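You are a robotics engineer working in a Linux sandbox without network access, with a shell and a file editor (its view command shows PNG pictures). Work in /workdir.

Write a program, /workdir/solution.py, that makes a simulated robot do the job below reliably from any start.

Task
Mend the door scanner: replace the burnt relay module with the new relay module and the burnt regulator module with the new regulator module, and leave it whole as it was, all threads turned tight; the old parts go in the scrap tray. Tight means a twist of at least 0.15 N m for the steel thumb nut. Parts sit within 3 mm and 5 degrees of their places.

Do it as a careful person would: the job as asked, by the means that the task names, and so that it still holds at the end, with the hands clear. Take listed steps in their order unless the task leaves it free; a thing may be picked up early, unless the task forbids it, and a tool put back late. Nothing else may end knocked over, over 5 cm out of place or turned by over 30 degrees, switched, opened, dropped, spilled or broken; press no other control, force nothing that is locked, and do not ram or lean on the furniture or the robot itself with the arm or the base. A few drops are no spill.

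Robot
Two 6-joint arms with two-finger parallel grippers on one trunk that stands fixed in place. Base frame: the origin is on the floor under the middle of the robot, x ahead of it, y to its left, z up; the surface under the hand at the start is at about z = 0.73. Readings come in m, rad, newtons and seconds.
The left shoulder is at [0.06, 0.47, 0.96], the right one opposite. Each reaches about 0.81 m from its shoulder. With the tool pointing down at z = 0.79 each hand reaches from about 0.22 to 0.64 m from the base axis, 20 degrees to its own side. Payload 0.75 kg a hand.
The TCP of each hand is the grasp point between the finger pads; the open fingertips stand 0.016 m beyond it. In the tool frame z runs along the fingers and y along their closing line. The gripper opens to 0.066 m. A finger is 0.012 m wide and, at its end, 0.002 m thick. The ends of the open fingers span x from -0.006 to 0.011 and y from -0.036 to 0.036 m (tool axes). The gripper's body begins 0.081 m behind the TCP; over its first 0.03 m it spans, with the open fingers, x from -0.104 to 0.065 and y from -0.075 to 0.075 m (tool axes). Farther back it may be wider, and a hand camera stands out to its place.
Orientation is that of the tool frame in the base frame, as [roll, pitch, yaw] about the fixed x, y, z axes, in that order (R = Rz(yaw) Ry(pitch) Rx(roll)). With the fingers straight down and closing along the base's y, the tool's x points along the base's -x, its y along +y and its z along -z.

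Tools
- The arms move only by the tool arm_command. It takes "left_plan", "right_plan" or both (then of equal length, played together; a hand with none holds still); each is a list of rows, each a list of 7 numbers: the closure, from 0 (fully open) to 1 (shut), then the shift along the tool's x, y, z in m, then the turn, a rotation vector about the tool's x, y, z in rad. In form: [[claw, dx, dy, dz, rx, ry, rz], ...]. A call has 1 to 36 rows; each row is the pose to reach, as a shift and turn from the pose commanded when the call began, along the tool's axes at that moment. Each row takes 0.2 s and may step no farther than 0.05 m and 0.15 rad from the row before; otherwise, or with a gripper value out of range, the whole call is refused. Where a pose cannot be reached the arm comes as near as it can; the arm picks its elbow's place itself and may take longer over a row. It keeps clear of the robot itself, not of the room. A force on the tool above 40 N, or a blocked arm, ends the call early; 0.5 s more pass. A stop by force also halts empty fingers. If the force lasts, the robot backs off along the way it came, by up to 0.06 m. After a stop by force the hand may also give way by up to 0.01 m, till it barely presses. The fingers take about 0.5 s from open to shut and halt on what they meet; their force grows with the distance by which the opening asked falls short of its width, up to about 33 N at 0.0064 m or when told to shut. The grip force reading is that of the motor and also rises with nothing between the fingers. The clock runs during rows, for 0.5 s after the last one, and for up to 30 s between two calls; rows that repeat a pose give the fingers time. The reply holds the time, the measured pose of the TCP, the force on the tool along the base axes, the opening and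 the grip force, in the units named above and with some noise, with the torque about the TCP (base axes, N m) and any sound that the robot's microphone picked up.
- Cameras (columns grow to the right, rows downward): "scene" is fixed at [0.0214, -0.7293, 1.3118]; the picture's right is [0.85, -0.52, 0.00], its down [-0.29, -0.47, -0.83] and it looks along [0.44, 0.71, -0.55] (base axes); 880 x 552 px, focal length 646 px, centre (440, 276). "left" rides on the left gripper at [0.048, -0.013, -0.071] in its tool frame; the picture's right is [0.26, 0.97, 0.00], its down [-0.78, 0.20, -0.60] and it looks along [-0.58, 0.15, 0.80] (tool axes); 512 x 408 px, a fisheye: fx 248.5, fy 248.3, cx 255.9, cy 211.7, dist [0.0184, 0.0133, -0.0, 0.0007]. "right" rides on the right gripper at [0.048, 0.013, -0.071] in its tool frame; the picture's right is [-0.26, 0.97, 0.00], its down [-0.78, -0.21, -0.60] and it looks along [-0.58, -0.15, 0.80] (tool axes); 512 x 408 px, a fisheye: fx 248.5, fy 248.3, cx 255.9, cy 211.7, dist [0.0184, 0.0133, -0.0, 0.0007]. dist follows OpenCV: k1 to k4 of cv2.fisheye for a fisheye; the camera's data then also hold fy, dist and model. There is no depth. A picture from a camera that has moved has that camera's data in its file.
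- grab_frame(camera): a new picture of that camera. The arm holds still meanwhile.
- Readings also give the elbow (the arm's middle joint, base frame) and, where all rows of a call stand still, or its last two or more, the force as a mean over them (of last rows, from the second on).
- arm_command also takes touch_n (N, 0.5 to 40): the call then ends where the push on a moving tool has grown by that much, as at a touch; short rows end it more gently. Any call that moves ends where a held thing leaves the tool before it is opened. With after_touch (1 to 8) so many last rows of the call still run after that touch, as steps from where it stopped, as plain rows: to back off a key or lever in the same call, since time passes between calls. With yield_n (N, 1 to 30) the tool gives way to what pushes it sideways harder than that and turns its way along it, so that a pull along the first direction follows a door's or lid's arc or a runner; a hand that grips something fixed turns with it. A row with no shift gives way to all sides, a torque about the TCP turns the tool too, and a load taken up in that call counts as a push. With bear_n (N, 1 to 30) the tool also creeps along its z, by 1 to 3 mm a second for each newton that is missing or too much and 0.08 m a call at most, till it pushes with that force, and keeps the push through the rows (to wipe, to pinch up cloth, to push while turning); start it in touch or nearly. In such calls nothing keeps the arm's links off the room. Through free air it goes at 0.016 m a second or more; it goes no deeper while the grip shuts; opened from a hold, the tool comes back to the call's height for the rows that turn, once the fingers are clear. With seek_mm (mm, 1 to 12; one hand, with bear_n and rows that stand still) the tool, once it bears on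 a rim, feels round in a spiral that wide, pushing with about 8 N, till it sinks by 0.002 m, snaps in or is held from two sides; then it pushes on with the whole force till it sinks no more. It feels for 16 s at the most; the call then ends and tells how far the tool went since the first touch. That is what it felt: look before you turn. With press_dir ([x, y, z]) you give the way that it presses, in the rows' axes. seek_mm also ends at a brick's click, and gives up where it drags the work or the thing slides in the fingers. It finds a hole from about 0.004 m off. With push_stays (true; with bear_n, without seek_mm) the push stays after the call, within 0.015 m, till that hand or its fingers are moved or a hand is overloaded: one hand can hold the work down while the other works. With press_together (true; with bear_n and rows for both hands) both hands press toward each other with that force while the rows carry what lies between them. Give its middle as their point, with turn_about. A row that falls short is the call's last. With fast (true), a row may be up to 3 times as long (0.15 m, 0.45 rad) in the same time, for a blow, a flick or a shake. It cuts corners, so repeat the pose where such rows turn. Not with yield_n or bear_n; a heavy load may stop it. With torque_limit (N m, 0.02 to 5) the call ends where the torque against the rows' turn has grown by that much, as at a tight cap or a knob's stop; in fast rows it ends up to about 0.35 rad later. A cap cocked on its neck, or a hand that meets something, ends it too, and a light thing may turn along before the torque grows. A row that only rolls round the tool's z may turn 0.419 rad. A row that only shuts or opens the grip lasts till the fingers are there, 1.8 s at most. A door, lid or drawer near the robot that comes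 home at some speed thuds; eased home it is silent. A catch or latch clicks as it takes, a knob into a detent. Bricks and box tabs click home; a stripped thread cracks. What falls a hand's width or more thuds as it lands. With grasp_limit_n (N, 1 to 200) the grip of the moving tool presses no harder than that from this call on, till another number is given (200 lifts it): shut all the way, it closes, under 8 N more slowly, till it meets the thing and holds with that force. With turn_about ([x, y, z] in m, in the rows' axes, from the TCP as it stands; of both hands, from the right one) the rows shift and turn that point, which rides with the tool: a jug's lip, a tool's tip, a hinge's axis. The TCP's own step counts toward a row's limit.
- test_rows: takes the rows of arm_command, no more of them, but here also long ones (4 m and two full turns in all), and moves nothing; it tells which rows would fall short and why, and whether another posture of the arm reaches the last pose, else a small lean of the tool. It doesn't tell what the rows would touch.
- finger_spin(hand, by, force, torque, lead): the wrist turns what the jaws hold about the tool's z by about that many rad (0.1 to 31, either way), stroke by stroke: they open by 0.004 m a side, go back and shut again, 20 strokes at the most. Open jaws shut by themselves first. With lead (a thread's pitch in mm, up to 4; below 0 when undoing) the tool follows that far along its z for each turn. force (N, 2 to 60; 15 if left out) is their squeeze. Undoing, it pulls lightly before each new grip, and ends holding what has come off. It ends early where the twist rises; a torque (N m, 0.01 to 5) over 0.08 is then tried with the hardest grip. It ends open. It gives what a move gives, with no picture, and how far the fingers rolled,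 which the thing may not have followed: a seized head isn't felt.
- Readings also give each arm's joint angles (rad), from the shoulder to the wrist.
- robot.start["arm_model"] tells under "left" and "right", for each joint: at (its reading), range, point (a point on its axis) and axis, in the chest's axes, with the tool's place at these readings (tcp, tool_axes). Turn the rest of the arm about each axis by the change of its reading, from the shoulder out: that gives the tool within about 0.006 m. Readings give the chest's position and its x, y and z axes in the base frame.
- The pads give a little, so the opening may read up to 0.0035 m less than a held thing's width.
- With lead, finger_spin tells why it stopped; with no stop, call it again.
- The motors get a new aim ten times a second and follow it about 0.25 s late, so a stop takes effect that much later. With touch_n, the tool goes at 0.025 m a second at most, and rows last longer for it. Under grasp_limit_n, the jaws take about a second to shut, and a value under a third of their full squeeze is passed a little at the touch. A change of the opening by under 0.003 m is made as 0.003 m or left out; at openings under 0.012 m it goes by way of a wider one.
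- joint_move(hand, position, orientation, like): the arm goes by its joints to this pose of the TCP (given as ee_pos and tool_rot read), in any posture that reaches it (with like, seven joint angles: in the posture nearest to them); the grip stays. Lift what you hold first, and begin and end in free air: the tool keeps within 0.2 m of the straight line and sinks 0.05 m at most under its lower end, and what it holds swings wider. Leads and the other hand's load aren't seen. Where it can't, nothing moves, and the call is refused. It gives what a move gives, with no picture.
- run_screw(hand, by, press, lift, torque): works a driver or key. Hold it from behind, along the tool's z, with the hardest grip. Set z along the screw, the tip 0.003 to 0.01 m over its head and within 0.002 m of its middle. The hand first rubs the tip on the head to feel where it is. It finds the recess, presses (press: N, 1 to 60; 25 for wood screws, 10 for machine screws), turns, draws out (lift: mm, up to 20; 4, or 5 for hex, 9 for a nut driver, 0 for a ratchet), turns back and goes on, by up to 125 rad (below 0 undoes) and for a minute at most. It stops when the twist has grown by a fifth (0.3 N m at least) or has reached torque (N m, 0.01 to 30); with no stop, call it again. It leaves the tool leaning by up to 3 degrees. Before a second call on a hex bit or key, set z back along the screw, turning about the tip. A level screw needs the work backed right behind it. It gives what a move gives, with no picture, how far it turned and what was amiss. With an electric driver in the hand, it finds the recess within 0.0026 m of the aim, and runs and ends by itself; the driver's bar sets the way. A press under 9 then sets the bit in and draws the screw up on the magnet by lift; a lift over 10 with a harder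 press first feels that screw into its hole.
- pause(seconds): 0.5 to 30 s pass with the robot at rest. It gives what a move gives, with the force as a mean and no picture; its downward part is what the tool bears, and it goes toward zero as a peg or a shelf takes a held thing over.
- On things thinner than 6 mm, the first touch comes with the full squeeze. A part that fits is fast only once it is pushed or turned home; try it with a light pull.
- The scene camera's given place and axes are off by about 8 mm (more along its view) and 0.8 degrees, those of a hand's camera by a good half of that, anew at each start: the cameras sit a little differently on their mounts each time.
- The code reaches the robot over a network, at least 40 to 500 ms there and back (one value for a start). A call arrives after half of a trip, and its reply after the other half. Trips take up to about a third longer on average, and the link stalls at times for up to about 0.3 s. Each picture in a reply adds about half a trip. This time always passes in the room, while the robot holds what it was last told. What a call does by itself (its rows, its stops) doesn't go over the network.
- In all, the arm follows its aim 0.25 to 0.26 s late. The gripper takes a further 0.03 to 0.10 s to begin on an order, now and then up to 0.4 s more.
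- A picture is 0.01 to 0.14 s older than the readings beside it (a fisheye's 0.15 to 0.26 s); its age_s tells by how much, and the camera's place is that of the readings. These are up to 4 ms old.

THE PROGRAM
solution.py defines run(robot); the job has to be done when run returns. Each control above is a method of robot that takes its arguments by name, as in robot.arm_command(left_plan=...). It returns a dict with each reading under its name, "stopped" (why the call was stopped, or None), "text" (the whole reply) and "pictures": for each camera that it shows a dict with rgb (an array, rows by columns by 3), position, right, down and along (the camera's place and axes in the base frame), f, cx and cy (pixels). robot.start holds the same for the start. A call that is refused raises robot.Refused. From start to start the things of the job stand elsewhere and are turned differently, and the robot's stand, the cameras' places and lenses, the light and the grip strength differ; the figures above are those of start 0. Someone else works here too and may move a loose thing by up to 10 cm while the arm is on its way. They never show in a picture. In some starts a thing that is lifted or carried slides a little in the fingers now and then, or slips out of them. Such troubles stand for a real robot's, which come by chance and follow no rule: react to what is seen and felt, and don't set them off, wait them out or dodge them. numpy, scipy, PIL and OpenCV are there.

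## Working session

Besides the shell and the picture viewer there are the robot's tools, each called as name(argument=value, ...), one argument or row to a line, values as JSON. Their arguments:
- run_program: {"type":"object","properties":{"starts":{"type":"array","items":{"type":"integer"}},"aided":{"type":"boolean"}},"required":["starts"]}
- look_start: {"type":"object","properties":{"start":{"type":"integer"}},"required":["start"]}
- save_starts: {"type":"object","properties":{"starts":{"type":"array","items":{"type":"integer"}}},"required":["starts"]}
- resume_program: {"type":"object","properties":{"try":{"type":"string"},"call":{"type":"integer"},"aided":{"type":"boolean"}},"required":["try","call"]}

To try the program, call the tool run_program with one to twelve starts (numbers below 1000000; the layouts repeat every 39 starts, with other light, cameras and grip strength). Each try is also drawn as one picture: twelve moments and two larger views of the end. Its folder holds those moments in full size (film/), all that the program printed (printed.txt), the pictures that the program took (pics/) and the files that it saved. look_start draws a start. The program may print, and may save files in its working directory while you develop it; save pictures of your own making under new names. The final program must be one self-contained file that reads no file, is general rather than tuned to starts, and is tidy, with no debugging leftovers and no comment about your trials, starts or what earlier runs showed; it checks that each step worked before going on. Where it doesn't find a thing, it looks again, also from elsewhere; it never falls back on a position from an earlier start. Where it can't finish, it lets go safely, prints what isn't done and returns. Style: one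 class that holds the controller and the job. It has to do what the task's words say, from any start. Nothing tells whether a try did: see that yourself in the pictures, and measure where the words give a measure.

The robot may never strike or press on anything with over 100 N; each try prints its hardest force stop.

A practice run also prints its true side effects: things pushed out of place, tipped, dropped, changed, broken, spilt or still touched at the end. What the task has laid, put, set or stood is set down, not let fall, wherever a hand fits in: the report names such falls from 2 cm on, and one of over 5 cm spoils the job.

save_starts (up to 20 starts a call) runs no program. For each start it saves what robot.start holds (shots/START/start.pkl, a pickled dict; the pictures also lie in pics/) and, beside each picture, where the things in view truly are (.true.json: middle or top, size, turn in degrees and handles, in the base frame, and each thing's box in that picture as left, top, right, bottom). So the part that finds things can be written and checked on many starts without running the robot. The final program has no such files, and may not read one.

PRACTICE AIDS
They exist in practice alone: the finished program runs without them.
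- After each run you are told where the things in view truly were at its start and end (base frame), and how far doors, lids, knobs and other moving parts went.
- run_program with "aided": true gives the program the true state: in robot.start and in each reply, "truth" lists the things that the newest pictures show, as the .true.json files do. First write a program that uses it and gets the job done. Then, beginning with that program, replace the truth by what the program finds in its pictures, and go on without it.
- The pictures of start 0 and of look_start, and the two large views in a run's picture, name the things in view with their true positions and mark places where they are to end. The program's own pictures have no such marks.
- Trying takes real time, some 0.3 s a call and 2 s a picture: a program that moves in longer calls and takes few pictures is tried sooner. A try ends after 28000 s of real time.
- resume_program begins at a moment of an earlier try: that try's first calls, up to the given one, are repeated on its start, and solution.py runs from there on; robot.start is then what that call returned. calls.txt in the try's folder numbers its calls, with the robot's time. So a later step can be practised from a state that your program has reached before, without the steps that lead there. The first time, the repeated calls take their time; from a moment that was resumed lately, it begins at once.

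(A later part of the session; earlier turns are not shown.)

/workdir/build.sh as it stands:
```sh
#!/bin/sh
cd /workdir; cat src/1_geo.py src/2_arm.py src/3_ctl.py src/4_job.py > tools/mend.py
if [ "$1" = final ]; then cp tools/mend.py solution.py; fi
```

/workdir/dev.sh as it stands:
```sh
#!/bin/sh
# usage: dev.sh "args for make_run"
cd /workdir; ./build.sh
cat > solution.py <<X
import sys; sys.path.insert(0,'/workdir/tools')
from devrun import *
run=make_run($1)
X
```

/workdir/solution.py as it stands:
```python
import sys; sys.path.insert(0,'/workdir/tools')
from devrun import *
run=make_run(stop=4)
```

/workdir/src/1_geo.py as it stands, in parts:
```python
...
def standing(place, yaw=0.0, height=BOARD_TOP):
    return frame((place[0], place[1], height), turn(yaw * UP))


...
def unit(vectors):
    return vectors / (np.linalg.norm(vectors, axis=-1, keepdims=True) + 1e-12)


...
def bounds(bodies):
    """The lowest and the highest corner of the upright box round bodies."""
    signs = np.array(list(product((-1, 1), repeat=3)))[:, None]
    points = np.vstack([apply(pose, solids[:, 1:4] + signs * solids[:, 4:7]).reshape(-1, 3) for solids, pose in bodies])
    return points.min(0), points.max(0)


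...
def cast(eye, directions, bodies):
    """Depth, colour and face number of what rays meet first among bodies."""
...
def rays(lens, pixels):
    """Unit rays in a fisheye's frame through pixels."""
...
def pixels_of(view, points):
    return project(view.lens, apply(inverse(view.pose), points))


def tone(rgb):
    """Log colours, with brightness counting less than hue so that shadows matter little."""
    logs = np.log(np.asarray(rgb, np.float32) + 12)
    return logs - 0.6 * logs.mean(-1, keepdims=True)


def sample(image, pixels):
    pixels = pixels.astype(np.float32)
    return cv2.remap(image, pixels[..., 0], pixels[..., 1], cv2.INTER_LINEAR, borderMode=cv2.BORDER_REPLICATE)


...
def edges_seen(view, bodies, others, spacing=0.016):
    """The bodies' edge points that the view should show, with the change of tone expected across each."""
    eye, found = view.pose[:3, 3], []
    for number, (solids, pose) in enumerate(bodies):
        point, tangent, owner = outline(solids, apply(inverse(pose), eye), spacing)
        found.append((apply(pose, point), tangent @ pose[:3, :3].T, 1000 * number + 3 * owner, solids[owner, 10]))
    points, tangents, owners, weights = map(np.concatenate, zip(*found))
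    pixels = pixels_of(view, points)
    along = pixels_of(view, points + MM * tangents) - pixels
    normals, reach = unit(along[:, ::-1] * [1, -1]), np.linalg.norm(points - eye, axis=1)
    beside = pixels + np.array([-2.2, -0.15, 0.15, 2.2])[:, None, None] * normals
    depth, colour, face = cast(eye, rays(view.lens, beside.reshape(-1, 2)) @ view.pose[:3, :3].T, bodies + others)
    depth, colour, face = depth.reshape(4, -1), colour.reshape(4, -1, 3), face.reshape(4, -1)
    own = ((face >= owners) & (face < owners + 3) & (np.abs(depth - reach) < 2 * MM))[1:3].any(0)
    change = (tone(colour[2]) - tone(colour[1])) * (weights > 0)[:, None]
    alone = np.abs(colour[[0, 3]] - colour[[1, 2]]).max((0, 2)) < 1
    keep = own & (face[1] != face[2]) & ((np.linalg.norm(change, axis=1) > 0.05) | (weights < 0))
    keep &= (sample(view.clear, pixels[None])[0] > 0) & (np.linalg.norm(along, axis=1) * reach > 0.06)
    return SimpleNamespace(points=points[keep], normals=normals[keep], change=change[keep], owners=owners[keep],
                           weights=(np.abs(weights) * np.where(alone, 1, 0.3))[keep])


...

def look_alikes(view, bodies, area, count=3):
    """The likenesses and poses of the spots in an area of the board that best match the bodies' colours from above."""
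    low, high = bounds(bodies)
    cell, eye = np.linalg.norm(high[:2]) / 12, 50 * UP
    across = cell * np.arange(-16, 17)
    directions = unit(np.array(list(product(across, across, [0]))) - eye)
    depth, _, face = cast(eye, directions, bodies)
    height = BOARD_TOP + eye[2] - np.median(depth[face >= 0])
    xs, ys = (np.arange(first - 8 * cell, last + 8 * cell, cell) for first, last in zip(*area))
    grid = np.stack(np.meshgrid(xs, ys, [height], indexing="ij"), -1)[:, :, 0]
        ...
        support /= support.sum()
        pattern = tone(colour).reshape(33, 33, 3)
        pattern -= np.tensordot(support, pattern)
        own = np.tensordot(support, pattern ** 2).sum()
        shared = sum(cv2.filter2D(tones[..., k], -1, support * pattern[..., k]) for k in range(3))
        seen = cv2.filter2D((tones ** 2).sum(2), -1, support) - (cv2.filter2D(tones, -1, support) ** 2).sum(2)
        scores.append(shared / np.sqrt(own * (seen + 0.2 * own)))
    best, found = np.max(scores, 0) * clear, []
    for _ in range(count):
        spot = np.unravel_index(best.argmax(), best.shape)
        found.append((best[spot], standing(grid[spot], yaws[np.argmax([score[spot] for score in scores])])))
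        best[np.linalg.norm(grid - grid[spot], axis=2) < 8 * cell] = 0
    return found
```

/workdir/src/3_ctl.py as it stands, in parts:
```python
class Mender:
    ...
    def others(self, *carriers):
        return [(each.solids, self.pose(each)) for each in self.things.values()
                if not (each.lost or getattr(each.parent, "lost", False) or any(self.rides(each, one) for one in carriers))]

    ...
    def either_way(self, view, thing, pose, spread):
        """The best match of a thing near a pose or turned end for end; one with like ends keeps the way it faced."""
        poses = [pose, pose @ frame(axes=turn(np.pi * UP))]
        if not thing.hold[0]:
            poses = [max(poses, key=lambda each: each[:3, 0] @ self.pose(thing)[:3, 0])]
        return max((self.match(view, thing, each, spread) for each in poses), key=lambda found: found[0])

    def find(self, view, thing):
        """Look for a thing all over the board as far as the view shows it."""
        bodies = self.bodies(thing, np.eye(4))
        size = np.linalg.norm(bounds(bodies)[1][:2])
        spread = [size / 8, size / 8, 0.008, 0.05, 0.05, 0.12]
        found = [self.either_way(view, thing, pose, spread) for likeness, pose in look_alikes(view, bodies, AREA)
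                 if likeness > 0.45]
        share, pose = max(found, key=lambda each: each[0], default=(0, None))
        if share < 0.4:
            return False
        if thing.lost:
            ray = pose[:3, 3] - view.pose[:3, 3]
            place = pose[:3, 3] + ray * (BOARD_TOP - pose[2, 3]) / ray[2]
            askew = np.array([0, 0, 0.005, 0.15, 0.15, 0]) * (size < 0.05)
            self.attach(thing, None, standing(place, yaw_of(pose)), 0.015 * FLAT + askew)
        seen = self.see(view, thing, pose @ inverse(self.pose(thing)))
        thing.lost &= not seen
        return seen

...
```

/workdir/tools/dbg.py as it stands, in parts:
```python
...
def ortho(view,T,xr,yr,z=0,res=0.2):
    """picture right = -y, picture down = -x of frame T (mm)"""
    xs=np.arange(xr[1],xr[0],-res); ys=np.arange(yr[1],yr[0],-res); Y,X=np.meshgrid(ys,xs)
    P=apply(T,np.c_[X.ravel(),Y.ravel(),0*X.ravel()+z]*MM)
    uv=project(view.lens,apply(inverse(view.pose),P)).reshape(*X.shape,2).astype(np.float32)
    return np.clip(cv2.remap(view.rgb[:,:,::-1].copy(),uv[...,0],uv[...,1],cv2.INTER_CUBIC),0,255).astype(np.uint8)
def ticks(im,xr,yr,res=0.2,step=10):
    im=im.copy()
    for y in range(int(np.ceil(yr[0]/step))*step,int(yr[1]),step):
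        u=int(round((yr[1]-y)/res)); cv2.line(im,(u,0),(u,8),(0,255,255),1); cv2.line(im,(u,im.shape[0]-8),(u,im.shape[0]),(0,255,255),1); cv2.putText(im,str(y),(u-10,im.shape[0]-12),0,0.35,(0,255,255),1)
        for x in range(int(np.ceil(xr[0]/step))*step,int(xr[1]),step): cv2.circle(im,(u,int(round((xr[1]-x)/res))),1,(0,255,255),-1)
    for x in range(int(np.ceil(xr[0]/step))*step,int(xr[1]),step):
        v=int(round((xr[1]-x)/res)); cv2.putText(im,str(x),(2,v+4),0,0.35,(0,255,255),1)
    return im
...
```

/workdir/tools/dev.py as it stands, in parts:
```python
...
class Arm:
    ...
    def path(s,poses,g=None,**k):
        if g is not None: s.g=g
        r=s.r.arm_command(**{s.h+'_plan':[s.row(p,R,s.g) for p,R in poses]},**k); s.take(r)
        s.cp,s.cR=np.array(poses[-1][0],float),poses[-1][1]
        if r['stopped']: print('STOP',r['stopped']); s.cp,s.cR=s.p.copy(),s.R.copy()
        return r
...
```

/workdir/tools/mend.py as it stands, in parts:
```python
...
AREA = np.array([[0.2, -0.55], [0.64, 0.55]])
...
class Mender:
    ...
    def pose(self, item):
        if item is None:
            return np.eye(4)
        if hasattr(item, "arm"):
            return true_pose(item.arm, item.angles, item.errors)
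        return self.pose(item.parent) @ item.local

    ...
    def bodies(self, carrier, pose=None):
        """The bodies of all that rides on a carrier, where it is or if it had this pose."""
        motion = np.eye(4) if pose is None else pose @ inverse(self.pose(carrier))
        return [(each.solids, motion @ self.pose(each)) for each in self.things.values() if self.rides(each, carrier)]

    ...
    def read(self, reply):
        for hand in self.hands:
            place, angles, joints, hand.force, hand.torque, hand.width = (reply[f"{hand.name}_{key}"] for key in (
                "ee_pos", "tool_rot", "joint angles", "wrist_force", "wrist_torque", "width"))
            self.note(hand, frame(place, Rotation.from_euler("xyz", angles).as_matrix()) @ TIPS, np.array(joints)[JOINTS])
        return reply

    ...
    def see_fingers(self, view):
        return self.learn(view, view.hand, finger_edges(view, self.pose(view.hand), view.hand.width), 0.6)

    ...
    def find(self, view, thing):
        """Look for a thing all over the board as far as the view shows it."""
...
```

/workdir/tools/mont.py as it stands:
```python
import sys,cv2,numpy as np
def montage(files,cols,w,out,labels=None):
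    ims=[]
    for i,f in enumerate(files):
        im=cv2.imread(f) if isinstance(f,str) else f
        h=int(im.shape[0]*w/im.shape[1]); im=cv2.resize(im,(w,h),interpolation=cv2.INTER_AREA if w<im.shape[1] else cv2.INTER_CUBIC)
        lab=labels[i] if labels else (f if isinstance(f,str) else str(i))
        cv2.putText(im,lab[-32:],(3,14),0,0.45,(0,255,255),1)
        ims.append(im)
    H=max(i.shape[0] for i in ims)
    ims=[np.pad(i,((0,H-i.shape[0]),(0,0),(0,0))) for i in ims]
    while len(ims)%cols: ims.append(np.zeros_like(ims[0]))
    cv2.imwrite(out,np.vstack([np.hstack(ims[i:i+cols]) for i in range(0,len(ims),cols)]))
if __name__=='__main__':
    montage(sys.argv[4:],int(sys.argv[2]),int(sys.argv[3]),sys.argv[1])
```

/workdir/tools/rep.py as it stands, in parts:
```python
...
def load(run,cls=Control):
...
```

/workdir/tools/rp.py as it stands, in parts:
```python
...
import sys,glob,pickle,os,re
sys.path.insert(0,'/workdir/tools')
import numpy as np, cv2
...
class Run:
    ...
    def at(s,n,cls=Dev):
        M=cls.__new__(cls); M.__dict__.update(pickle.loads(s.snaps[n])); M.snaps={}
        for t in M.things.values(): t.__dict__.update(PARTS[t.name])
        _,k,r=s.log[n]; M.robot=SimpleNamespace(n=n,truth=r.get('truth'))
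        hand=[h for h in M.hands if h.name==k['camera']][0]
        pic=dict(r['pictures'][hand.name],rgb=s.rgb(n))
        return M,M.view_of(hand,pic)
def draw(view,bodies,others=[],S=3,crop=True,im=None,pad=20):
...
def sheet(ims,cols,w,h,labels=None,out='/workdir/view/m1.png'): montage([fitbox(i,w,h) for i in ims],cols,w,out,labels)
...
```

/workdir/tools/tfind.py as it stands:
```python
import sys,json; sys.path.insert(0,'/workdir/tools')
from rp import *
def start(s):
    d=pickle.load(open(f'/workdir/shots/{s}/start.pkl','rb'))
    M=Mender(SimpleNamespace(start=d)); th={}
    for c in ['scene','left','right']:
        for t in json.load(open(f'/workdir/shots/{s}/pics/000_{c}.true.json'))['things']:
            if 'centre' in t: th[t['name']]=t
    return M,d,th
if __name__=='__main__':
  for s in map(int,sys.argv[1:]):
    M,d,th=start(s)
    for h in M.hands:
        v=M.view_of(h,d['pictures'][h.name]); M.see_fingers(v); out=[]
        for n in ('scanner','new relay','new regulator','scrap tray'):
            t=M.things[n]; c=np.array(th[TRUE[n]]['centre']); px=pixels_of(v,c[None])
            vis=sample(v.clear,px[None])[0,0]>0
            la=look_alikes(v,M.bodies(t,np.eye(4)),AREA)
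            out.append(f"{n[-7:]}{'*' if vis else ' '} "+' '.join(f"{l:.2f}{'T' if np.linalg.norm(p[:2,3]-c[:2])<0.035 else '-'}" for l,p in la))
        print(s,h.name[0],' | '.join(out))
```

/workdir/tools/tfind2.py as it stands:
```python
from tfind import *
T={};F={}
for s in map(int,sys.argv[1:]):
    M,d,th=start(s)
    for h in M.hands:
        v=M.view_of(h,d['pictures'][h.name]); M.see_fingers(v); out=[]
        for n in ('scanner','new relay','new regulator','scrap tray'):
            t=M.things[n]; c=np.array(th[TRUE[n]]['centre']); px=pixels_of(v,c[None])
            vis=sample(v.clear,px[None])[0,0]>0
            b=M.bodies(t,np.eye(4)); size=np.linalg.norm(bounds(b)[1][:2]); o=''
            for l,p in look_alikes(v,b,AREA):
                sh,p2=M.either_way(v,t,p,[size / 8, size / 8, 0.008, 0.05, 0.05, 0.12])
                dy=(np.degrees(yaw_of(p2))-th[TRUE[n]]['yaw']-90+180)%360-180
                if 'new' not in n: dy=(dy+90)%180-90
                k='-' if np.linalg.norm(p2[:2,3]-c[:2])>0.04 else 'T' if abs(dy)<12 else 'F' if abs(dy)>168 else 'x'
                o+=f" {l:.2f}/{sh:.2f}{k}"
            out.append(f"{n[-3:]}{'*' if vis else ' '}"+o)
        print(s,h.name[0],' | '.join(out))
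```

```bash
cd /workdir; python3 - <<'E'
p='src/1_geo.py'; s=open(p).read()
s=s.replace('''def look_alikes(''','''def resemblance(view, bodies, others):
    """The correlation between the picture's colours and those expected of bodies and what lies round them."""
    corners = pixels_of(view, np.array(list(product(*zip(*bounds(bodies))))))
    pixels = np.array(list(product(*np.linspace(corners.min(0), corners.max(0), 30).T)))
    pixels = pixels[sample(view.clear, pixels[None])[0] > 0]
    if len(pixels) < 200:
        return 0
    colours = cast(view.pose[:3, 3], rays(view.lens, pixels) @ view.pose[:3, :3].T, bodies + others)[1]
    expected, seen = (unit((tones - tones.mean(0)).ravel()) for tones in (tone(colours), sample(view.tones, pixels[None])[0]))
    return expected @ seen


def look_alikes(''')
open(p,'w').write(s)
p='tools/tfind2.py'; s=open(p).read()
s=s.replace('''o+=f" {l:.2f}/{sh:.2f}{k}"''','''r=resemblance(v,M.bodies(t,p2),[]); (T if k=='T' else F).setdefault(n,[]).append((l,sh,r,k,s,h.name))''').replace("        print(s,h.name[0],' | '.join(out))\n","")
s+='''
for n in T:
    print(n,'T',' '.join(f"{l:.2f}/{sh:.2f}/{r:.2f}" for l,sh,r,*_ in sorted(T[n],key=lambda x:x[2])[:14]))
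    print(n,'F',' '.join(f"{l:.2f}/{sh:.2f}/{r:.2f}{k}{s}{h[0]}" for l,sh,r,k,s,h in sorted([x for x in F[n] if x[1]>0.3],key=lambda x:-x[2])[:14]))
'''
open(p,'w').write(s)
E
./build.sh; time python3 tools/tfind2.py $(seq 0 2 38)
```

```text
new relay T 0.22/0.23/0.39 0.24/0.12/0.44 0.31/0.41/0.47 0.29/0.27/0.47 0.35/0.32/0.47 0.27/0.29/0.50 0.34/0.40/0.55 0.29/0.45/0.57 0.28/0.44/0.61 0.51/0.55/0.62 0.37/0.57/0.65 0.33/0.67/0.66 0.38/0.40/0.68 0.40/0.76/0.69
new relay F 0.43/0.61/0.74x0r 0.44/0.75/0.73F4r 0.30/0.39/0.35-38r 0.27/0.37/0.35F18l 0.34/0.43/0.33-6r 0.32/0.47/0.32-36r 0.24/0.32/0.30-38r 0.29/0.38/0.29-22r 0.32/0.52/0.29-24r 0.31/0.39/0.28-4r 0.30/0.46/0.27-30r 0.28/0.35/0.27-32r 0.30/0.36/0.26-18r 0.29/0.33/0.25-14r
new regulator T 0.24/0.17/0.06 0.21/0.25/0.18 0.25/0.28/0.28 0.32/0.50/0.52 0.35/0.50/0.54 0.38/0.84/0.55 0.33/0.71/0.55 0.35/0.74/0.57 0.37/0.49/0.58 0.34/0.82/0.60 0.32/0.53/0.60 0.33/0.53/0.61 0.36/0.56/0.62 0.33/0.65/0.62
new regulator F 0.30/0.91/0.71-26r 0.24/0.39/0.39-36r 0.23/0.38/0.29x34r 0.24/0.31/0.26-24r 0.24/0.32/0.26-36r 0.23/0.32/0.22-2r 0.20/0.31/0.21-2r 0.21/0.30/0.06-10l
scanner T 0.36/0.62/0.62 0.33/0.79/0.62 0.49/0.88/0.65 0.37/0.75/0.65 0.41/0.79/0.66 0.48/0.72/0.69 0.40/0.87/0.69 0.51/0.69/0.70 0.44/0.59/0.72 0.42/0.52/0.75 0.52/0.63/0.75 0.44/0.83/0.75 0.58/0.90/0.78 0.30/0.85/0.80
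scanner F 0.26/0.35/0.07-2l 0.22/0.33/0.05-0l 0.27/0.33/-0.02-28l
scrap tray T 0.36/0.30/0.36 0.24/0.15/0.40 0.33/0.30/0.40 0.34/0.22/0.52 0.30/0.16/0.56 0.27/0.57/0.60 0.29/0.30/0.63 0.29/0.27/0.68 0.34/0.21/0.69 0.66/0.51/0.78 0.52/0.53/0.82 0.61/0.22/0.83 0.61/0.40/0.84 0.32/0.22/0.85
scrap tray F 0.37/0.30/0.73-4l 0.66/0.47/0.69-4l 0.35/0.41/0.59x38l 0.42/0.36/0.55x18r 0.36/0.37/0.55x16r 0.36/0.31/0.54x34r 0.35/0.35/0.52-6r 0.33/0.32/0.35-8r 0.25/0.32/0.35-4r 0.22/0.43/0.11-30l 0.18/0.42/-0.08-2l
real	1m52.683s
user	2m36.370s
sys	0m0.336s
```

```bash
cd /workdir; cat > /tmp/t.py <<'E'
import sys; sys.path.insert(0,'/workdir/tools')
from rp import *
R=Run('021'); M,v=R.at(16); M.see_fingers(v); M.find(v,M.tray)
a=draw(v,M.bodies(M.tray),S=4)
import dbg
T=M.pose(M.tray)
b=dbg.ticks(dbg.ortho(v,T,(-70,70),(-90,90),z=28,res=0.25),(-70,70),(-90,90),res=0.25)
c=dbg.ticks(dbg.ortho(v,T,(-70,70),(-90,90),z=4,res=0.25),(-70,70),(-90,90),res=0.25)
sheet([a,b,c],2,760,600)
E
python3 /tmp/t.py
```

```text
#16 see r right: ok 0.98 d[ 0.  0. -0.][-0. -0. -0.] (359.8,-340.1,169.3|-125.3,t0.5) 
#16 match scrap tray 0.50 (336.9,-417.7,-7.8|2.8,t3.0)
#16 see r scrap tray: ok 0.51 d[-0.4 -2.  -6. ][-0.   0.1 -0. ] (338.0,-414.9,0.0|2.2,t0.0) err[9.  0.1 0. ] dyaw 2.2 tilt 0
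```

View /workdir/view/m1.png

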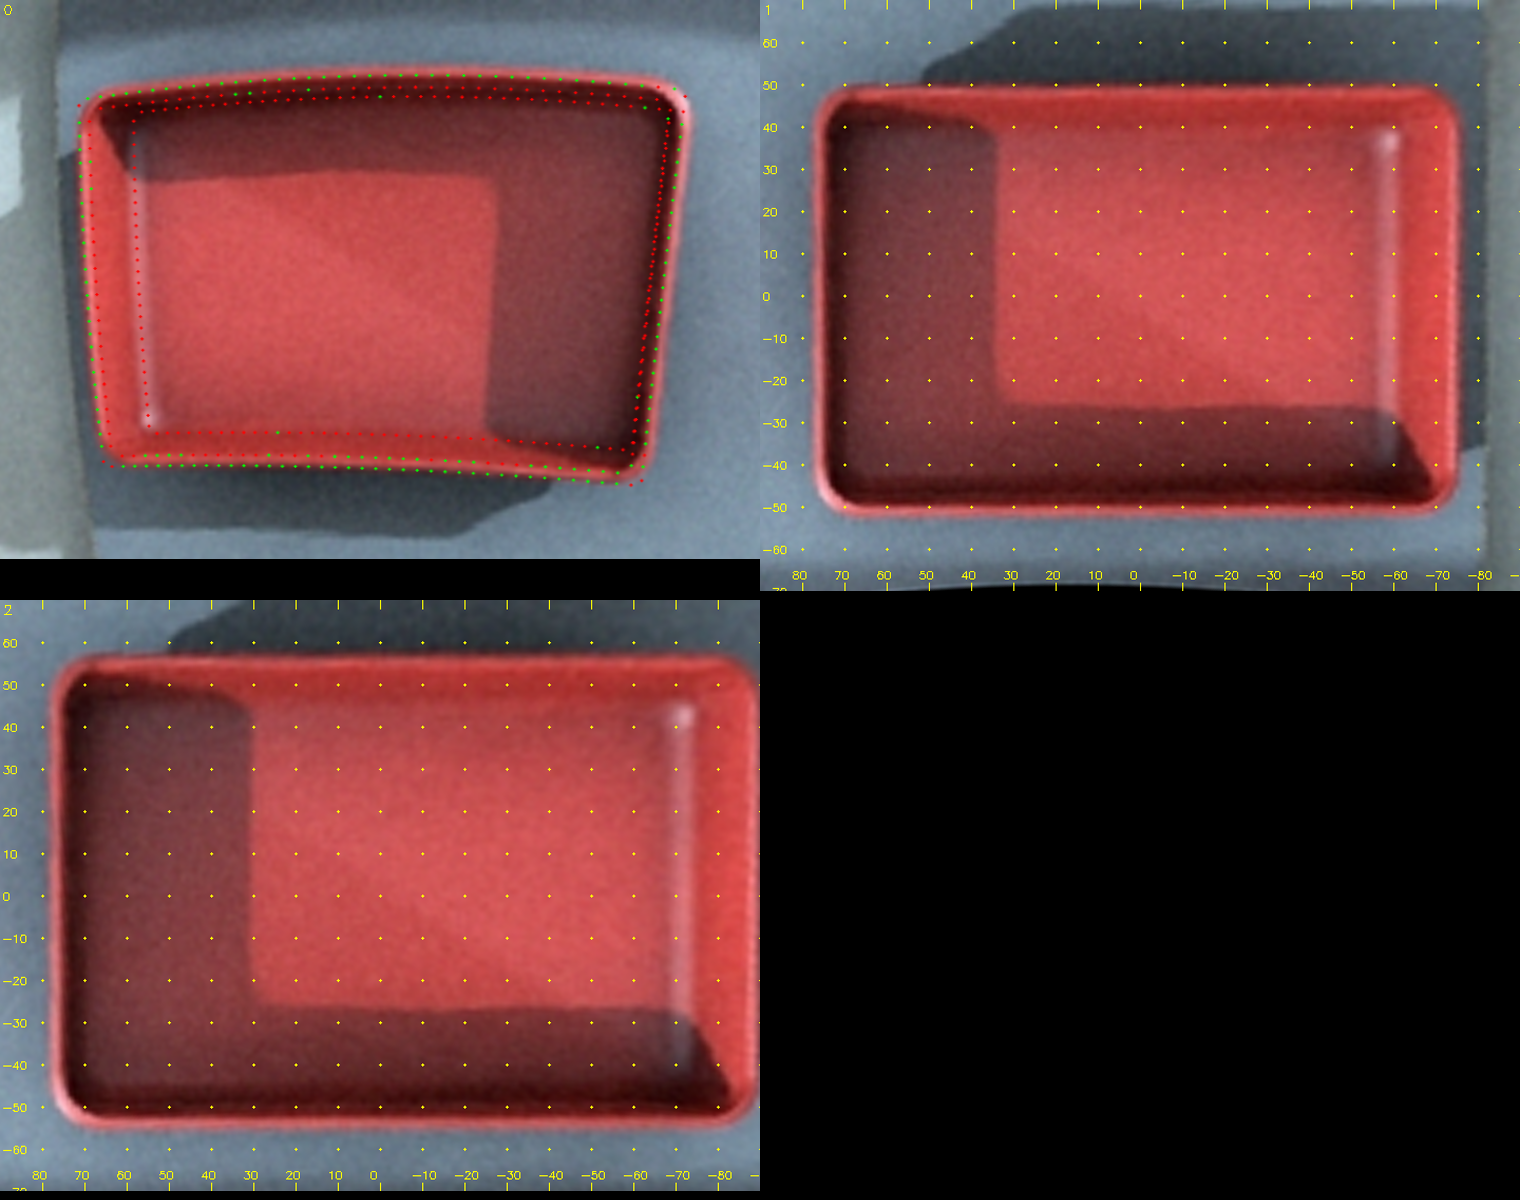

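```bash
cd /workdir; python3 - <<'E'
p='src/1_geo.py'; s=open(p).read()
s=s.replace('''    keep = own & (face[1] != face[2]) & ((np.linalg.norm(change, axis=1) > 0.05) | (weights < 0))
''','''    size = np.where(weights < 0, 1, np.linalg.norm(change, axis=1))
    weights = np.abs(weights) * np.where(alone, 1, 0.3) * np.minimum(size / 0.4, 1) ** 2
    keep = own & (face[1] != face[2]) & (size > 0.05)
''').replace('''weights=(np.abs(weights) * np.where(alone, 1, 0.3))[keep])''','''weights=weights[keep])''')
open(p,'w').write(s)
p='src/3_ctl.py'; s=open(p).read()
s=s.replace('''        found = [self.either_way(view, thing, pose, spread) for likeness, pose in look_alikes(view, bodies, AREA)
                 if likeness > 0.45]
        share, pose = max(found, key=lambda each: each[0], default=(0, None))
        if share < 0.4:
            return False
''','''        found = [self.either_way(view, thing, pose, spread) for pose in look_alikes(view, bodies, AREA)]
        share, pose = max((each for each in found if resemblance(view, self.bodies(thing, each[1]), self.others(thing)) > 0.5),
                          key=lambda each: each[0], default=(0, None))
        if share < 0.45:
            return False
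''')
open(p,'w').write(s)
p='src/1_geo.py'; s=open(p).read()
s=s.replace('''    """The likenesses and poses of the spots in an area of the board that best match the bodies' colours from above."""''','''    """Poses at the spots in an area of the board that best match the bodies' colours from above."""''')
s=s.replace('''    for _ in range(count):
        spot = np.unravel_index(best.argmax(), best.shape)
        found.append((best[spot], standing(grid[spot], yaws[np.argmax([score[spot] for score in scores])])))
''','''    while len(found) < count and best.max() > 0.2:
        spot = np.unravel_index(best.argmax(), best.shape)
        found.append(standing(grid[spot], yaws[np.argmax([score[spot] for score in scores])]))
''')
open(p,'w').write(s)
p='tools/tfind2.py'; s=open(p).read()
s=s.replace("for l,p in look_alikes(v,b,AREA):","for l,p in [(0,p) for p in look_alikes(v,b,AREA)]:")
open(p,'w').write(s)
E
./build.sh; time python3 tools/tfind2.py $(seq 0 2 38); ./dev.sh ""
```

```text
new relay T 0.00/0.17/0.38 0.00/0.25/0.39 0.00/0.13/0.44 0.00/0.29/0.46 0.00/0.41/0.46 0.00/0.26/0.47 0.00/0.28/0.50 0.00/0.35/0.55 0.00/0.41/0.57 0.00/0.35/0.61 0.00/0.57/0.63 0.00/0.54/0.65 0.00/0.68/0.66 0.00/0.40/0.68
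new relay F 0.00/0.76/0.76F6r 0.00/0.60/0.74x0r 0.00/0.78/0.72F4r 0.00/0.39/0.67F38r 0.00/0.31/0.41-24l 0.00/0.41/0.35-38r 0.00/0.37/0.35F18l 0.00/0.51/0.34-24r 0.00/0.42/0.32-6r 0.00/0.47/0.32-30r 0.00/0.30/0.32-10r 0.00/0.46/0.32-36r 0.00/0.34/0.30-38r 0.00/0.36/0.29-16r
new regulator T 0.00/0.20/0.07 0.00/0.26/0.18 0.00/0.28/0.27 0.00/0.46/0.52 0.00/0.53/0.54 0.00/0.66/0.55 0.00/0.77/0.55 0.00/0.69/0.57 0.00/0.55/0.57 0.00/0.55/0.58 0.00/0.53/0.60 0.00/0.79/0.60 0.00/0.47/0.61 0.00/0.57/0.62
new regulator F 0.00/0.92/0.71-26r 0.00/0.39/0.40-36r 0.00/0.34/0.37-0l 0.00/0.38/0.29x34r 0.00/0.33/0.26-36r 0.00/0.32/0.25-28r 0.00/0.33/0.25-24r 0.00/0.31/0.22-20r 0.00/0.30/0.22-2r 0.00/0.33/0.21-2r 0.00/0.32/0.08-18r 0.00/0.31/0.06-10l
scanner T 0.00/0.89/0.62 0.00/0.78/0.62 0.00/0.77/0.65 0.00/0.88/0.66 0.00/0.93/0.66 0.00/0.82/0.69 0.00/0.80/0.69 0.00/0.94/0.70 0.00/0.71/0.71 0.00/0.75/0.75 0.00/0.85/0.75 0.00/0.74/0.76 0.00/0.92/0.78 0.00/0.81/0.80
scanner F 0.00/0.32/0.36x32l 0.00/0.30/0.34x10l 0.00/0.36/0.28-0l 0.00/0.32/0.28-38r 0.00/0.32/-0.15-20l
scrap tray T 0.00/0.16/0.36 0.00/0.42/0.40 0.00/0.25/0.55 0.00/0.67/0.79 0.00/0.70/0.82 0.00/0.50/0.84 0.00/0.51/0.85 0.00/0.16/0.85 0.00/0.62/0.85 0.00/0.36/0.85 0.00/0.47/0.86 0.00/0.44/0.87 0.00/0.63/0.87 0.00/0.55/0.87
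scrap tray F 0.00/0.31/0.72-28l 0.00/0.68/0.70-4l 0.00/0.37/0.58x8r 0.00/0.53/0.56x16l 0.00/0.37/0.56-22r 0.00/0.36/0.54x16r 0.00/0.33/0.53x34r 0.00/0.34/0.53x18r 0.00/0.35/0.50-6r 0.00/0.35/0.48x26r 0.00/0.33/0.46x28r 0.00/0.33/0.46-14r 0.00/0.51/0.45-38l 0.00/0.32/0.41-24l
real	1m48.976s
user	2m30.569s
sys	0m0.292s
```

run_program(
  starts=[2],
  aided=true,
)

```text
start 2: the program ran to its end; ended at 646 s after 491 calls; force stops 9, the hardest at 58 N; side effects: door plate was pushed out of place; door cover is still touched; door nut0 is still touched; picture: runs/022_start2/film.png
truly, at the start (base frame, m): scanner cover middle [0.418, -0.115, 0.774], turned -90.0 degrees; new relay module middle [0.392, 0.037, 0.753], turned 49.0 degrees; new regulator module middle [0.341, 0.181, 0.753], turned 126.0 degrees; steel thumb nut middle [0.418, -0.049, 0.808], turned -90.0 degrees; steel thumb nut middle [0.418, -0.181, 0.808], turned -90.0 degrees; door scrap top [0.329, -0.415, 0.745], turned -90.0 degrees; scanner back plate middle [0.418, -0.115, 0.776], turned -90.0 degrees; scrap tray middle [0.329, -0.415, 0.755], turned -90.0 degrees; grey project board middle [0.406, -0.115, 0.735], turned -90.0 degrees; leaflet middle [0.682, -0.102, 0.863], turned -91.0 degrees
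truly, at the end (base frame, m): scanner cover middle [0.401, 0.109, 0.774], turned -100.0 degrees; new relay module middle [0.269, 0.004, 0.753], turned -91.0 degrees; new regulator module middle [0.341, 0.186, 0.753], turned 135.0 degrees; steel thumb nut middle [0.412, 0.174, 0.808], turned -34.0 degrees; steel thumb nut middle [0.39, 0.044, 0.808], turned -100.0 degrees; door scrap top [0.329, -0.415, 0.745], turned -90.0 degrees; scanner back plate middle [0.401, 0.109, 0.776], turned -100.0 degrees; scrap tray middle [0.329, -0.415, 0.755], turned -90.0 degrees; grey project board middle [0.406, -0.115, 0.735], turned -90.0 degrees; leaflet middle [0.682, -0.102, 0.863], turned -91.0 degrees
ings are from after the stop); the commanded pose is now the measured one
Trouble: the left hand was stopped: stopped in row 3 (left hand): the force on the tool passed its limit at 53 N (the readings are from after the stop); the commanded pose is now the measured one
#487 free_hands 
#487   set_down left left nut (410.1,171.5,0.0|0.0,t0.0) 
   #488 STOPPED stopped in row 3 (left hand): the force on the tool passed its limit at 48 N (the readings are from after the stop); the commanded pose is now the measured one
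Trouble: the left hand was stopped: stopped in row 3 (left hand): the force on the tool passed its limit at 48 N (the readings are from after the stop); the commanded pose is now the measured one
#488 free_hands 
#488   set_down left left nut (410.1,171.5,0.0|0.0,t0.0) 
   #489 STOPPED stopped in row 3 (left hand): the force on the tool passed its limit at 56 N (the readings are from after the stop); the commanded pose is now the measured one
Trouble: the left hand was stopped: stopped in row 3 (left hand): the force on the tool passed its limit at 56 N (the readings are from after the stop); the commanded pose is now the measured one
#489 free_hands 
#489   set_down left left nut (410.1,171.5,0.0|0.0,t0.0) 
   #490 STOPPED stopped in row 3 (left hand): the force on the tool passed its limit at 58 N (the readings are from after the stop); the commanded pose is now the measured one
Trouble: the left hand was stopped: stopped in row 3 (left hand): the force on the tool passed its limit at 58 N (the readings are from after the stop); the commanded pose is now the measured one
#490 free_hands 
#490   set_down left left nut (410.1,171.5,0.0|0.0,t0.0) 
   #491 STOPPED stopped in row 3 (left hand): the force on the tool passed its limit at 48 N (the readings are from after the stop); the commanded pose is now the measured one
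Trouble: the left hand was stopped: stopped in row 3 (left hand): the force on the tool passed its limit at 48 N (the readings are from after the stop); the commanded pose is now the measured one
Not done: take off the left nut; take off the right nut; take off the cover; take off the coil board; take off the clamp; put the burnt relay in the tray; plug in the new relay; put the burnt regulator in the tray; plug in the new regulator; put the clamp back; put the coil board back; put the cover back; screw the left nut tight; screw the right nut tight; put the scanner back in its place
END calls 491 time 645.9 cpu 33.027268989999996
```

```bash
cd /workdir; grep -n "STEP\|Trouble" runs/022_start2/printed.txt | cut -c1-170 | head -20; awk '/STEP 4/{f=1} f' runs/022_start2/printed.txt | cut -c1-170 | head -90
```

```text
1:#0 ===== STEP 0 survey [] t=0
52:#21 ===== STEP 1 bring_scanner [] t=36
59:Trouble: the new relay isn't where it was
104:#82 ===== STEP 2 calibrate ['left'] t=115
117:#93 ===== STEP 3 calibrate ['right'] t=133
130:#104 ===== STEP 4 take_off_nut ['left nut'] t=150
301:Trouble: the left hand was stopped: stopped in row 5 (left hand): the held thing left the tool; the commanded pose is now the measured one
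371:Trouble: the left hand was stopped: stopped in row 6 (left hand): the force on the tool passed its limit at 46 N (the readings are from after the stop); the commanded
375:Trouble: the left hand was stopped: stopped in row 3 (left hand): the force on the tool passed its limit at 47 N (the readings are from after the stop); the commanded
379:Trouble: the left hand was stopped: stopped in row 3 (left hand): the force on the tool passed its limit at 57 N (the readings are from after the stop); the commanded
383:Trouble: the left hand was stopped: stopped in row 3 (left hand): the force on the tool passed its limit at 47 N (the readings are from after the stop); the commanded
384:#486 ===== STEP 5 f [] t=640
388:Trouble: the left hand was stopped: stopped in row 3 (left hand): the force on the tool passed its limit at 53 N (the readings are from after the stop); the commanded
392:Trouble: the left hand was stopped: stopped in row 3 (left hand): the force on the tool passed its limit at 48 N (the readings are from after the stop); the commanded
396:Trouble: the left hand was stopped: stopped in row 3 (left hand): the force on the tool passed its limit at 56 N (the readings are from after the stop); the commanded
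400:Trouble: the left hand was stopped: stopped in row 3 (left hand): the force on the tool passed its limit at 58 N (the readings are from after the stop); the commanded
404:Trouble: the left hand was stopped: stopped in row 3 (left hand): the force on the tool passed its limit at 48 N (the readings are from after the stop); the commanded
#104 ===== STEP 4 take_off_nut ['left nut'] t=150
#109 see l scanner: ok 0.78 d[ 0.5 -0.1  0. ][-0.  -0.  -0.2] (376.8,-1.3,0.0|-0.9,t0.0) err[0.8 0.7 0.5] dyaw 1.1 tilt 0
#111 settle l 2 calls miss[ 0.3  0.4 -0.2][-1.2  0.2 -0.1]
#113 see l scanner: ok 0.79 d[-0.3 -0.1 -0.2][ 0.   0.  -0.1] (376.6,-1.5,0.0|-1.0,t0.0) err[0.6 0.5 0.5] dyaw 1.0 tilt 0
#118 settle l 5 calls miss[-0.  -0.5  1.1][-0.3 -0.2  0. ]
#119 grip l 0 (200,) -> 22.0
#122 grip l 36 () -> 36.0
#124 see l scanner: ok 0.79 d[-0.1  0.   0. ][-0.  0.  0.] (376.5,-1.5,0.0|-1.0,t0.0) err[0.5 0.5 0.5] dyaw 1.0 tilt 0
#125 settle l 1 calls miss[-0.6 -0.5  0.3][-0.  0.  0.]
#126 grip l 0 (14,) -> 21.6
#128 grip l 36 () -> 35.6
#130 see l scanner: ok 0.79 d[ 0. -0. -0.][-0. -0.  0.] (376.5,-1.5,0.0|-0.9,t0.0) err[0.5 0.5 0.5] dyaw 1.1 tilt 0
#131 settle l 1 calls miss[-0.2  0.1  0.9][-0.1 -0.1  0.2]
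#132 grip l 0 (14,) -> 21.6
#134 grip l 36 () -> 36.4
#136 see l scanner: ok 0.79 d[0.1 0.  0.1][-0.  -0.  -0.1] (376.6,-1.5,0.0|-1.0,t0.0) err[0.6 0.5 0.5] dyaw 1.0 tilt 0
#137 settle l 1 calls miss[-0.1 -0.8  0.6][ 0.  -0.1 -0. ]
#138 grip l 0 (14,) -> 21.6
#140 grip l 36 () -> 36.4
#142 see l scanner: ok 0.79 d[-0.1  0.1 -0.1][ 0. -0.  0.] (376.6,-1.4,0.0|-0.9,t0.0) err[0.6 0.6 0.5] dyaw 1.1 tilt 0
#143 settle l 1 calls miss[-0.7 -0.1  0.8][ 0.   0.1 -0.1]
#144 grip l 0 (14,) -> 21.6
#146 grip l 36 () -> 36.4
#148 see l scanner: ok 0.79 d[ 0.7  0.3 -0.3][ 0.1 -0.1  0.2] (377.1,-1.2,0.0|-0.8,t0.0) err[ 1.1 -0.2  0.5] dyaw 1.2 tilt 0
#149 settle l 1 calls miss[-0.3  0.1 -0.4][-0.2  0.  -0.2]
#150 grip l 0 (14,) -> 21.6
#152 grip l 36 () -> 35.6
#154 see l scanner: ok 0.78 d[-0.1  0.2 -0. ][-0.  -0.  -0.4] (377.0,-1.0,0.0|-1.1,t0.0) err[-0.  -0.   0.5] dyaw 0.9 tilt 0
#154 settle l 0 calls miss[ 0.1  0.2 -0.5][-0.2  0.1 -0. ]
#155 grip l 0 (14,) -> 21.6
#157 grip l 36 () -> 36.4
#159 see l scanner: ok 0.79 d[ 0.1 -0.2 -0.1][-0. -0. -0.] (377.1,-1.2,0.0|-1.2,t0.0) err[ 0.1 -0.2  0.5] dyaw 0.8 tilt 0
#160 settle l 1 calls miss[-0.3 -0.   0.3][-0.2 -0.  -0.3]
#161 grip l 0 (14,) -> 21.6
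#163 grip l 36 () -> 35.6
#165 see l scanner: ok 0.79 d[0.3 0.2 0. ][-0.   0.  -0.2] (377.3,-1.0,0.0|-1.3,t0.0) err[ 0.3 -0.   0.5] dyaw 0.7 tilt 0
#166 settle l 1 calls miss[-0.2  0.4  0.6][-0.1 -0.   0.2]
#167 grip l 0 (14,) -> 21.6
#169 grip l 36 () -> 35.6
#171 see l scanner: ok 0.79 d[0.4 0.  0.1][-0.1 -0.   0.2] (377.6,-0.9,0.0|-1.1,t0.0) err[0.6 0.1 0.5] dyaw 0.9 tilt 0
#171 settle l 0 calls miss[ 0.3  0.6 -1. ][-0.1 -0.1 -0.1]
#172 grip l 0 (14,) -> 21.6
#174 grip l 36 () -> 36.4
#176 see l scanner: ok 0.78 d[-0.1  0.6 -0.3][ 0.  -0.  -0.2] (377.6,-0.4,0.0|-1.3,t0.0) err[0.6 0.6 0.5] dyaw 0.7 tilt 0
#177 settle l 1 calls miss[ 0.4  0.1 -1. ][-0.3  0.1 -0.1]
#178 grip l 0 (14,) -> 21.6
#180 grip l 36 () -> 35.6
#182 see l scanner: ok 0.79 d[-0.3 -0.5  0.1][-0.1 -0.   0. ] (377.3,-0.8,0.0|-1.3,t0.0) err[0.3 0.2 0.5] dyaw 0.7 tilt 0
#183 settle l 1 calls miss[-0.6 -0.2  0.3][-0.2 -0.2 -0.1]
#184 grip l 0 (14,) -> 21.6
#186 grip l 36 () -> 35.6
#188 see l scanner: ok 0.8 d[ 0.7 -0.  -0.2][-0.1 -0.   0.3] (377.8,-0.7,0.0|-1.0,t0.0) err[0.8 0.3 0.5] dyaw 1.0 tilt 0
#189 settle l 1 calls miss[-0.3 -0.5 -0.3][0.  0.  0.2]
#190 grip l 0 (14,) -> 21.6
#192 grip l 36 () -> 36.4
#194 see l scanner: ok 0.8 d[-0.7 -0.1 -0.2][-0.1 -0.  -0.2] (377.2,-0.8,0.0|-1.2,t0.0) err[0.2 0.2 0.5] dyaw 0.8 tilt 0
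#195 settle l 1 calls miss[-0.3  0.3  0.9][-0.4 -0.2 -0. ]
#196 grip l 0 (14,) -> 21.6
#198 grip l 36 () -> 35.6
#200 see l scanner: ok 0.8 d[-0.3 -0.1  0.1][-0.1 -0.   0.1] (376.9,-0.7,0.0|-1.1,t0.0) err[-0.1  0.3  0.5] dyaw 0.9 tilt 0
#200 settle l 0 calls miss[ 0.1 -0.2 -0.3][-0.2 -0.1  0.3]
#201 grip l 0 (14,) -> 21.6
#203 grip l 36 () -> 36.4
#205 see l scanner: ok 0.78 d[ 0.  -0.2  0.1][-0.1 -0.   0. ] (377.0,-0.8,0.0|-1.1,t0.0) err[-0.   0.2  0.5] dyaw 0.9 tilt 0
#205 settle l 0 calls miss[ 0.3 -0.2 -0.3][-0.1 -0.  -0.1]
#206 grip l 0 (14,) -> 21.6
#208 grip l 36 () -> 36.4
#210 see l scanner: ok 0.8 d[ 0.1 -0.1  0.1][-0.1 -0.  -0. ] (377.1,-0.8,0.0|-1.2,t0.0) err[0.1 0.2 0.5] dyaw 0.8 tilt 0
#210 settle l 0 calls miss[-0.1 -0.6 -0.7][ 0.  -0.  -0.1]
#211 grip l 0 (14,) -> 21.6
#213 grip l 36 () -> 36.4
#215 see l scanner: ok 0.8 d[-0.1  0.1 -0.1][-0.1 -0.   0.1] (376.9,-0.6,0.0|-1.1,t0.0) err[-0.1  0.4  0.5] dyaw 0.9 tilt 0
#217 settle l 2 calls miss[ 0.1 -0.4  0.2][-0.1  0.1 -0. ]
#218 grip l 0 (14,) -> 21.6
#220 grip l 36 () -> 36.4
#222 see l scanner: ok 0.78 d[-0.4  0.1  0.1][-0.2 -0.   0.3] (376.6,-0.3,0.0|-0.8,t0.0) err[ 0.6 -0.3  0.5] dyaw 1.2 tilt 0
#223 settle l 1 calls miss[-0.9 -0.1 -0.2][-0.2 -0.1  0.1]
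#224 grip l 0 (14,) -> 21.6
#226 grip l 36 () -> 35.6
#228 see l scanner: ok 0.76 d[-0.   0.4 -0.1][-0.1  0.   0. ] (376.6,0.1,0.0|-0.8,t0.0) err[-0.4  0.1  0.5] dyaw 1.2 tilt 0
#228 settle l 0 calls miss[ 0.7 -0.2 -0.9][-0.1  0.   0.1]
#229 grip l 0 (14,) -> 21.6
#231 grip l 36 () -> 36.4
#233 see l scanner: ok 0.78 d[-0.2 -0.2 -0.2][-0.1 -0.   0.1] (376.4,0.0,0.0|-0.7,t0.0) err[0.4 0.  0.5] dyaw 1.3 tilt 0
#234 settle l 1 calls miss[-0.1 -0.3 -0.1][-0.3 -0.3 -0.1]
#235 grip l 0 (14,) -> 21.6
#237 grip l 36 () -> 35.6
#239 see l scanner: ok 0.76 d[-0.2 -0.   0. ][-0.1 -0.   0.2] (376.1,0.1,0.0|-0.5,t0.0) err[0.1 0.1 0.5] dyaw 0.5 tilt 0
#239 settle l 0 calls miss[-0.2  0.2 -0.1][-0.2 -0.1 -0.3]
#240 grip l 0 (14,) -> 21.6
```

```bash
cd /workdir; cat > tools/jl.py <<'E'
import sys,pickle,glob,numpy as np
np.set_printoptions(precision=3,suppress=True,linewidth=220)
L=pickle.load(open(glob.glob(f'/workdir/runs/{sys.argv[1]}*')[0]+'/log.pkl','rb'))
for n in range(int(sys.argv[2]),int(sys.argv[3])+1):
    name,k,r=L[n]
    if name!='arm_command': print(n,name,k); continue
    h='left' if 'left_plan' in k else 'right'; p=k[h+'_plan']
    print(n,h[0],len(p),np.array(p[-1]),{a:b for a,b in k.items() if 'plan' not in a and a!='fast'},'ee',np.array(r[h+'_ee_pos']),'q',np.array(r[h+'_joint angles'])[[0,1,3,4,5,6]],'F',r[h+'_wrist_force'],'Tz',r[h+'_wrist_torque'][2],'w',r[h+'_width'],(r['stopped'] or '')[:30])
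E
python3 tools/jl.py 022 105 132; sed -n 52,62p runs/022_start2/printed.txt
```

```text
105 r 7 [ 0.     0.088  0.15  -0.024  0.002  0.004  1.432] {} ee [ 0.348 -0.173  0.916] q [ 0.81   0.262  1.717 -0.019  1.147 -0.243] F [4.0, 4.5, -0.2] Tz 0.04 w 0.0659 
106 r 7 [ 0.     0.118 -0.047 -0.017  0.006  0.002  1.02 ] {} ee [ 0.33  -0.298  0.931] q [ 0.572 -0.049  2.077 -0.009  1.086  0.541] F [4.8, 3.8, -0.7] Tz 0.03 w 0.0659 
107 l 7 [ 0.394 -0.019 -0.156  0.062 -0.012  0.028  1.204] {} ee [0.36  0.143 0.877] q [ 0.841  0.414  1.618 -0.033  1.11  -0.328] F [-3.2, 2.8, -0.1] Tz 0.02 w 0.04 
108 l 6 [ 0.394 -0.085 -0.021  0.029 -0.004  0.009  0.675] {} ee [0.373 0.057 0.847] q [ 0.935  0.703  1.22  -0.04   1.232 -0.909] F [-5.1, 6.1, 1.1] Tz 0.0 w 0.04 
109 grab_frame {'camera': 'left'}
110 l 2 [ 0.394  0.002  0.004  0.011 -0.003  0.001 -0.01 ] {} ee [0.376 0.054 0.84 ] q [ 0.935  0.717  1.218 -0.042  1.206 -0.906] F [1.1, -1.0, 2.5] Tz 0.02 w 0.04 
111 l 2 [ 0.394  0.001 -0.     0.003  0.001  0.003  0.003] {} ee [0.377 0.056 0.836] q [ 0.934  0.724  1.218 -0.042  1.206 -0.908] F [-1.1, 1.8, 1.9] Tz 0.05 w 0.04 
112 l 3 [ 0.394 -0.    -0.001  0.015  0.003 -0.019  0.   ] {} ee [0.379 0.056 0.823] q [ 0.927  0.742  1.236 -0.03   1.162 -0.918] F [0.5, -0.6, 2.3] Tz -0.03 w 0.04 
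113 grab_frame {'camera': 'left'}
114 l 2 [ 0.394 -0.004  0.    -0.013 -0.016 -0.014  0.006] {} ee [0.378 0.055 0.822] q [ 0.927  0.742  1.237 -0.03   1.159 -0.922] F [1.5, -1.4, -1.3] Tz 0.03 w 0.04 
115 l 2 [ 0.394  0.    -0.001  0.     0.002  0.    -0.004] {} ee [0.377 0.057 0.82 ] q [ 0.927  0.742  1.248 -0.028  1.154 -0.922] F [2.6, -4.5, -2.1] Tz -0.02 w 0.04 
116 l 2 [ 0.394 -0.001  0.001 -0.002 -0.007 -0.005 -0.   ] {} ee [0.377 0.057 0.82 ] q [ 0.927  0.74   1.248 -0.028  1.154 -0.922] F [2.2, -3.1, -1.9] Tz 0.01 w 0.04 
117 l 2 [ 0.394 -0.     0.    -0.001 -0.001 -0.001 -0.   ] {} ee [0.377 0.057 0.821] q [ 0.927  0.74   1.246 -0.028  1.154 -0.922] F [2.0, -3.0, -2.2] Tz -0.01 w 0.04 
118 l 2 [ 0.394  0.     0.    -0.001 -0.001  0.     0.001] {} ee [0.377 0.057 0.821] q [ 0.927  0.74   1.246 -0.028  1.154 -0.922] F [3.3, -3.0, -2.6] Tz 0.01 w 0.04 
119 l 2 [1. 0. 0. 0. 0. 0. 0.] {'grasp_limit_n': 200} ee [0.377 0.056 0.821] q [ 0.927  0.738  1.246 -0.028  1.155 -0.922] F [2.5, -2.7, 0.6] Tz 0.01 w 0.022 
120 l 16 [ 1.     0.005  0.002  0.014  0.013  0.018 -0.81 ] {} ee [0.379 0.057 0.821] q [ 0.923  0.742  1.244 -0.024  1.154 -0.133] F [-2.5, 1.1, 5.4] Tz -0.05 w 0.022 
121 l 8 [ 1.     0.001 -0.005 -0.013 -0.023 -0.012  1.498] {} ee [0.376 0.059 0.821] q [ 0.925  0.728  1.269 -0.031  1.138 -1.583] F [6.4, -8.1, -0.3] Tz 0.17 w 0.0209 
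122 l 2 [ 0.455  0.     0.    -0.     0.     0.     0.   ] {'grasp_limit_n': 200} ee [0.376 0.059 0.822] q [ 0.925  0.723  1.274 -0.031  1.134 -1.606] F [5.4, -7.2, -2.6] Tz -0.02 w 0.036 
123 l 5 [ 0.455 -0.    -0.     0.013  0.026  0.004 -0.694] {} ee [0.377 0.057 0.822] q [ 0.925  0.737  1.248 -0.03   1.154 -0.92 ] F [-5.0, 4.6, 0.9] Tz -0.05 w 0.036 
124 grab_frame {'camera': 'left'}
125 l 2 [ 0.455 -0.002  0.002 -0.014 -0.02  -0.017  0.01 ] {} ee [0.377 0.057 0.822] q [ 0.925  0.735  1.253 -0.028  1.148 -0.923] F [5.2, -7.6, -1.9] Tz 0.01 w 0.036 
126 l 2 [ 1. -0. -0. -0.  0.  0.  0.] {'grasp_limit_n': 14} ee [0.376 0.057 0.822] q [ 0.927  0.731  1.258 -0.028  1.145 -0.923] F [4.8, -5.1, 0.4] Tz -0.03 w 0.0216 
127 l 5 [ 1.     0.002 -0.003  0.001 -0.001  0.005  0.684] {} ee [0.376 0.059 0.822] q [ 0.927  0.724  1.271 -0.031  1.136 -1.588] F [5.9, -8.1, -0.5] Tz 0.07 w 0.0216 
128 l 2 [ 0.455  0.     0.    -0.     0.     0.     0.   ] {'grasp_limit_n': 200} ee [0.375 0.059 0.822] q [ 0.927  0.724  1.272 -0.03   1.136 -1.6  ] F [4.3, -4.4, -1.9] Tz -0.02 w 0.0356 
129 l 5 [ 0.455  0.001 -0.     0.012  0.026  0.004 -0.697] {} ee [0.377 0.056 0.821] q [ 0.927  0.737  1.25  -0.028  1.15  -0.918] F [-3.5, 5.2, 0.3] Tz -0.02 w 0.0356 
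130 grab_frame {'camera': 'left'}
131 l 2 [ 0.455 -0.002  0.001 -0.014 -0.02  -0.013  0.015] {} ee [0.377 0.056 0.821] q [ 0.927  0.737  1.25  -0.028  1.15  -0.923] F [3.5, -3.9, -3.1] Tz -0.02 w 0.0356 
132 l 2 [ 1. -0. -0. -0.  0.  0.  0.] {'grasp_limit_n': 14} ee [0.376 0.056 0.822] q [ 0.929  0.735  1.25  -0.026  1.154 -0.925] F [1.7, -4.4, -0.8] Tz 0.0 w 0.0216 
#21 ===== STEP 1 bring_scanner [] t=36
#21 put_aside new relay 
#21   inspect new relay 
#21     look_over left [0.4 0.  0.7] 0.07 0 
#26       see l left: ok 0.94 d[-0.  0. -0.][-0. -0. -0.] (399.3,35.1,70.6|-25.4,t0.5) 
#26     see l new relay: NO 0.01 d[-1.2  0.2 -0.2][ 0.1 -0.1  0. ] (400.4,37.0,0.2|141.0,t1.7) err[-77.9  25.1   0.2] dyaw 12.0 tilt 0
#26     see l new relay: NO 0.01 d[-1.2  0.3 -0.2][ 0.1 -0.1  0.1] (400.4,37.0,0.2|141.0,t1.7) err[-77.9  25.1   0.2] dyaw 12.0 tilt 0
Trouble: the new relay isn't where it was
#26 free_hands 
#27   grip l 84 () -> 65.9
#29   grip r 84 () -> 65.9
```

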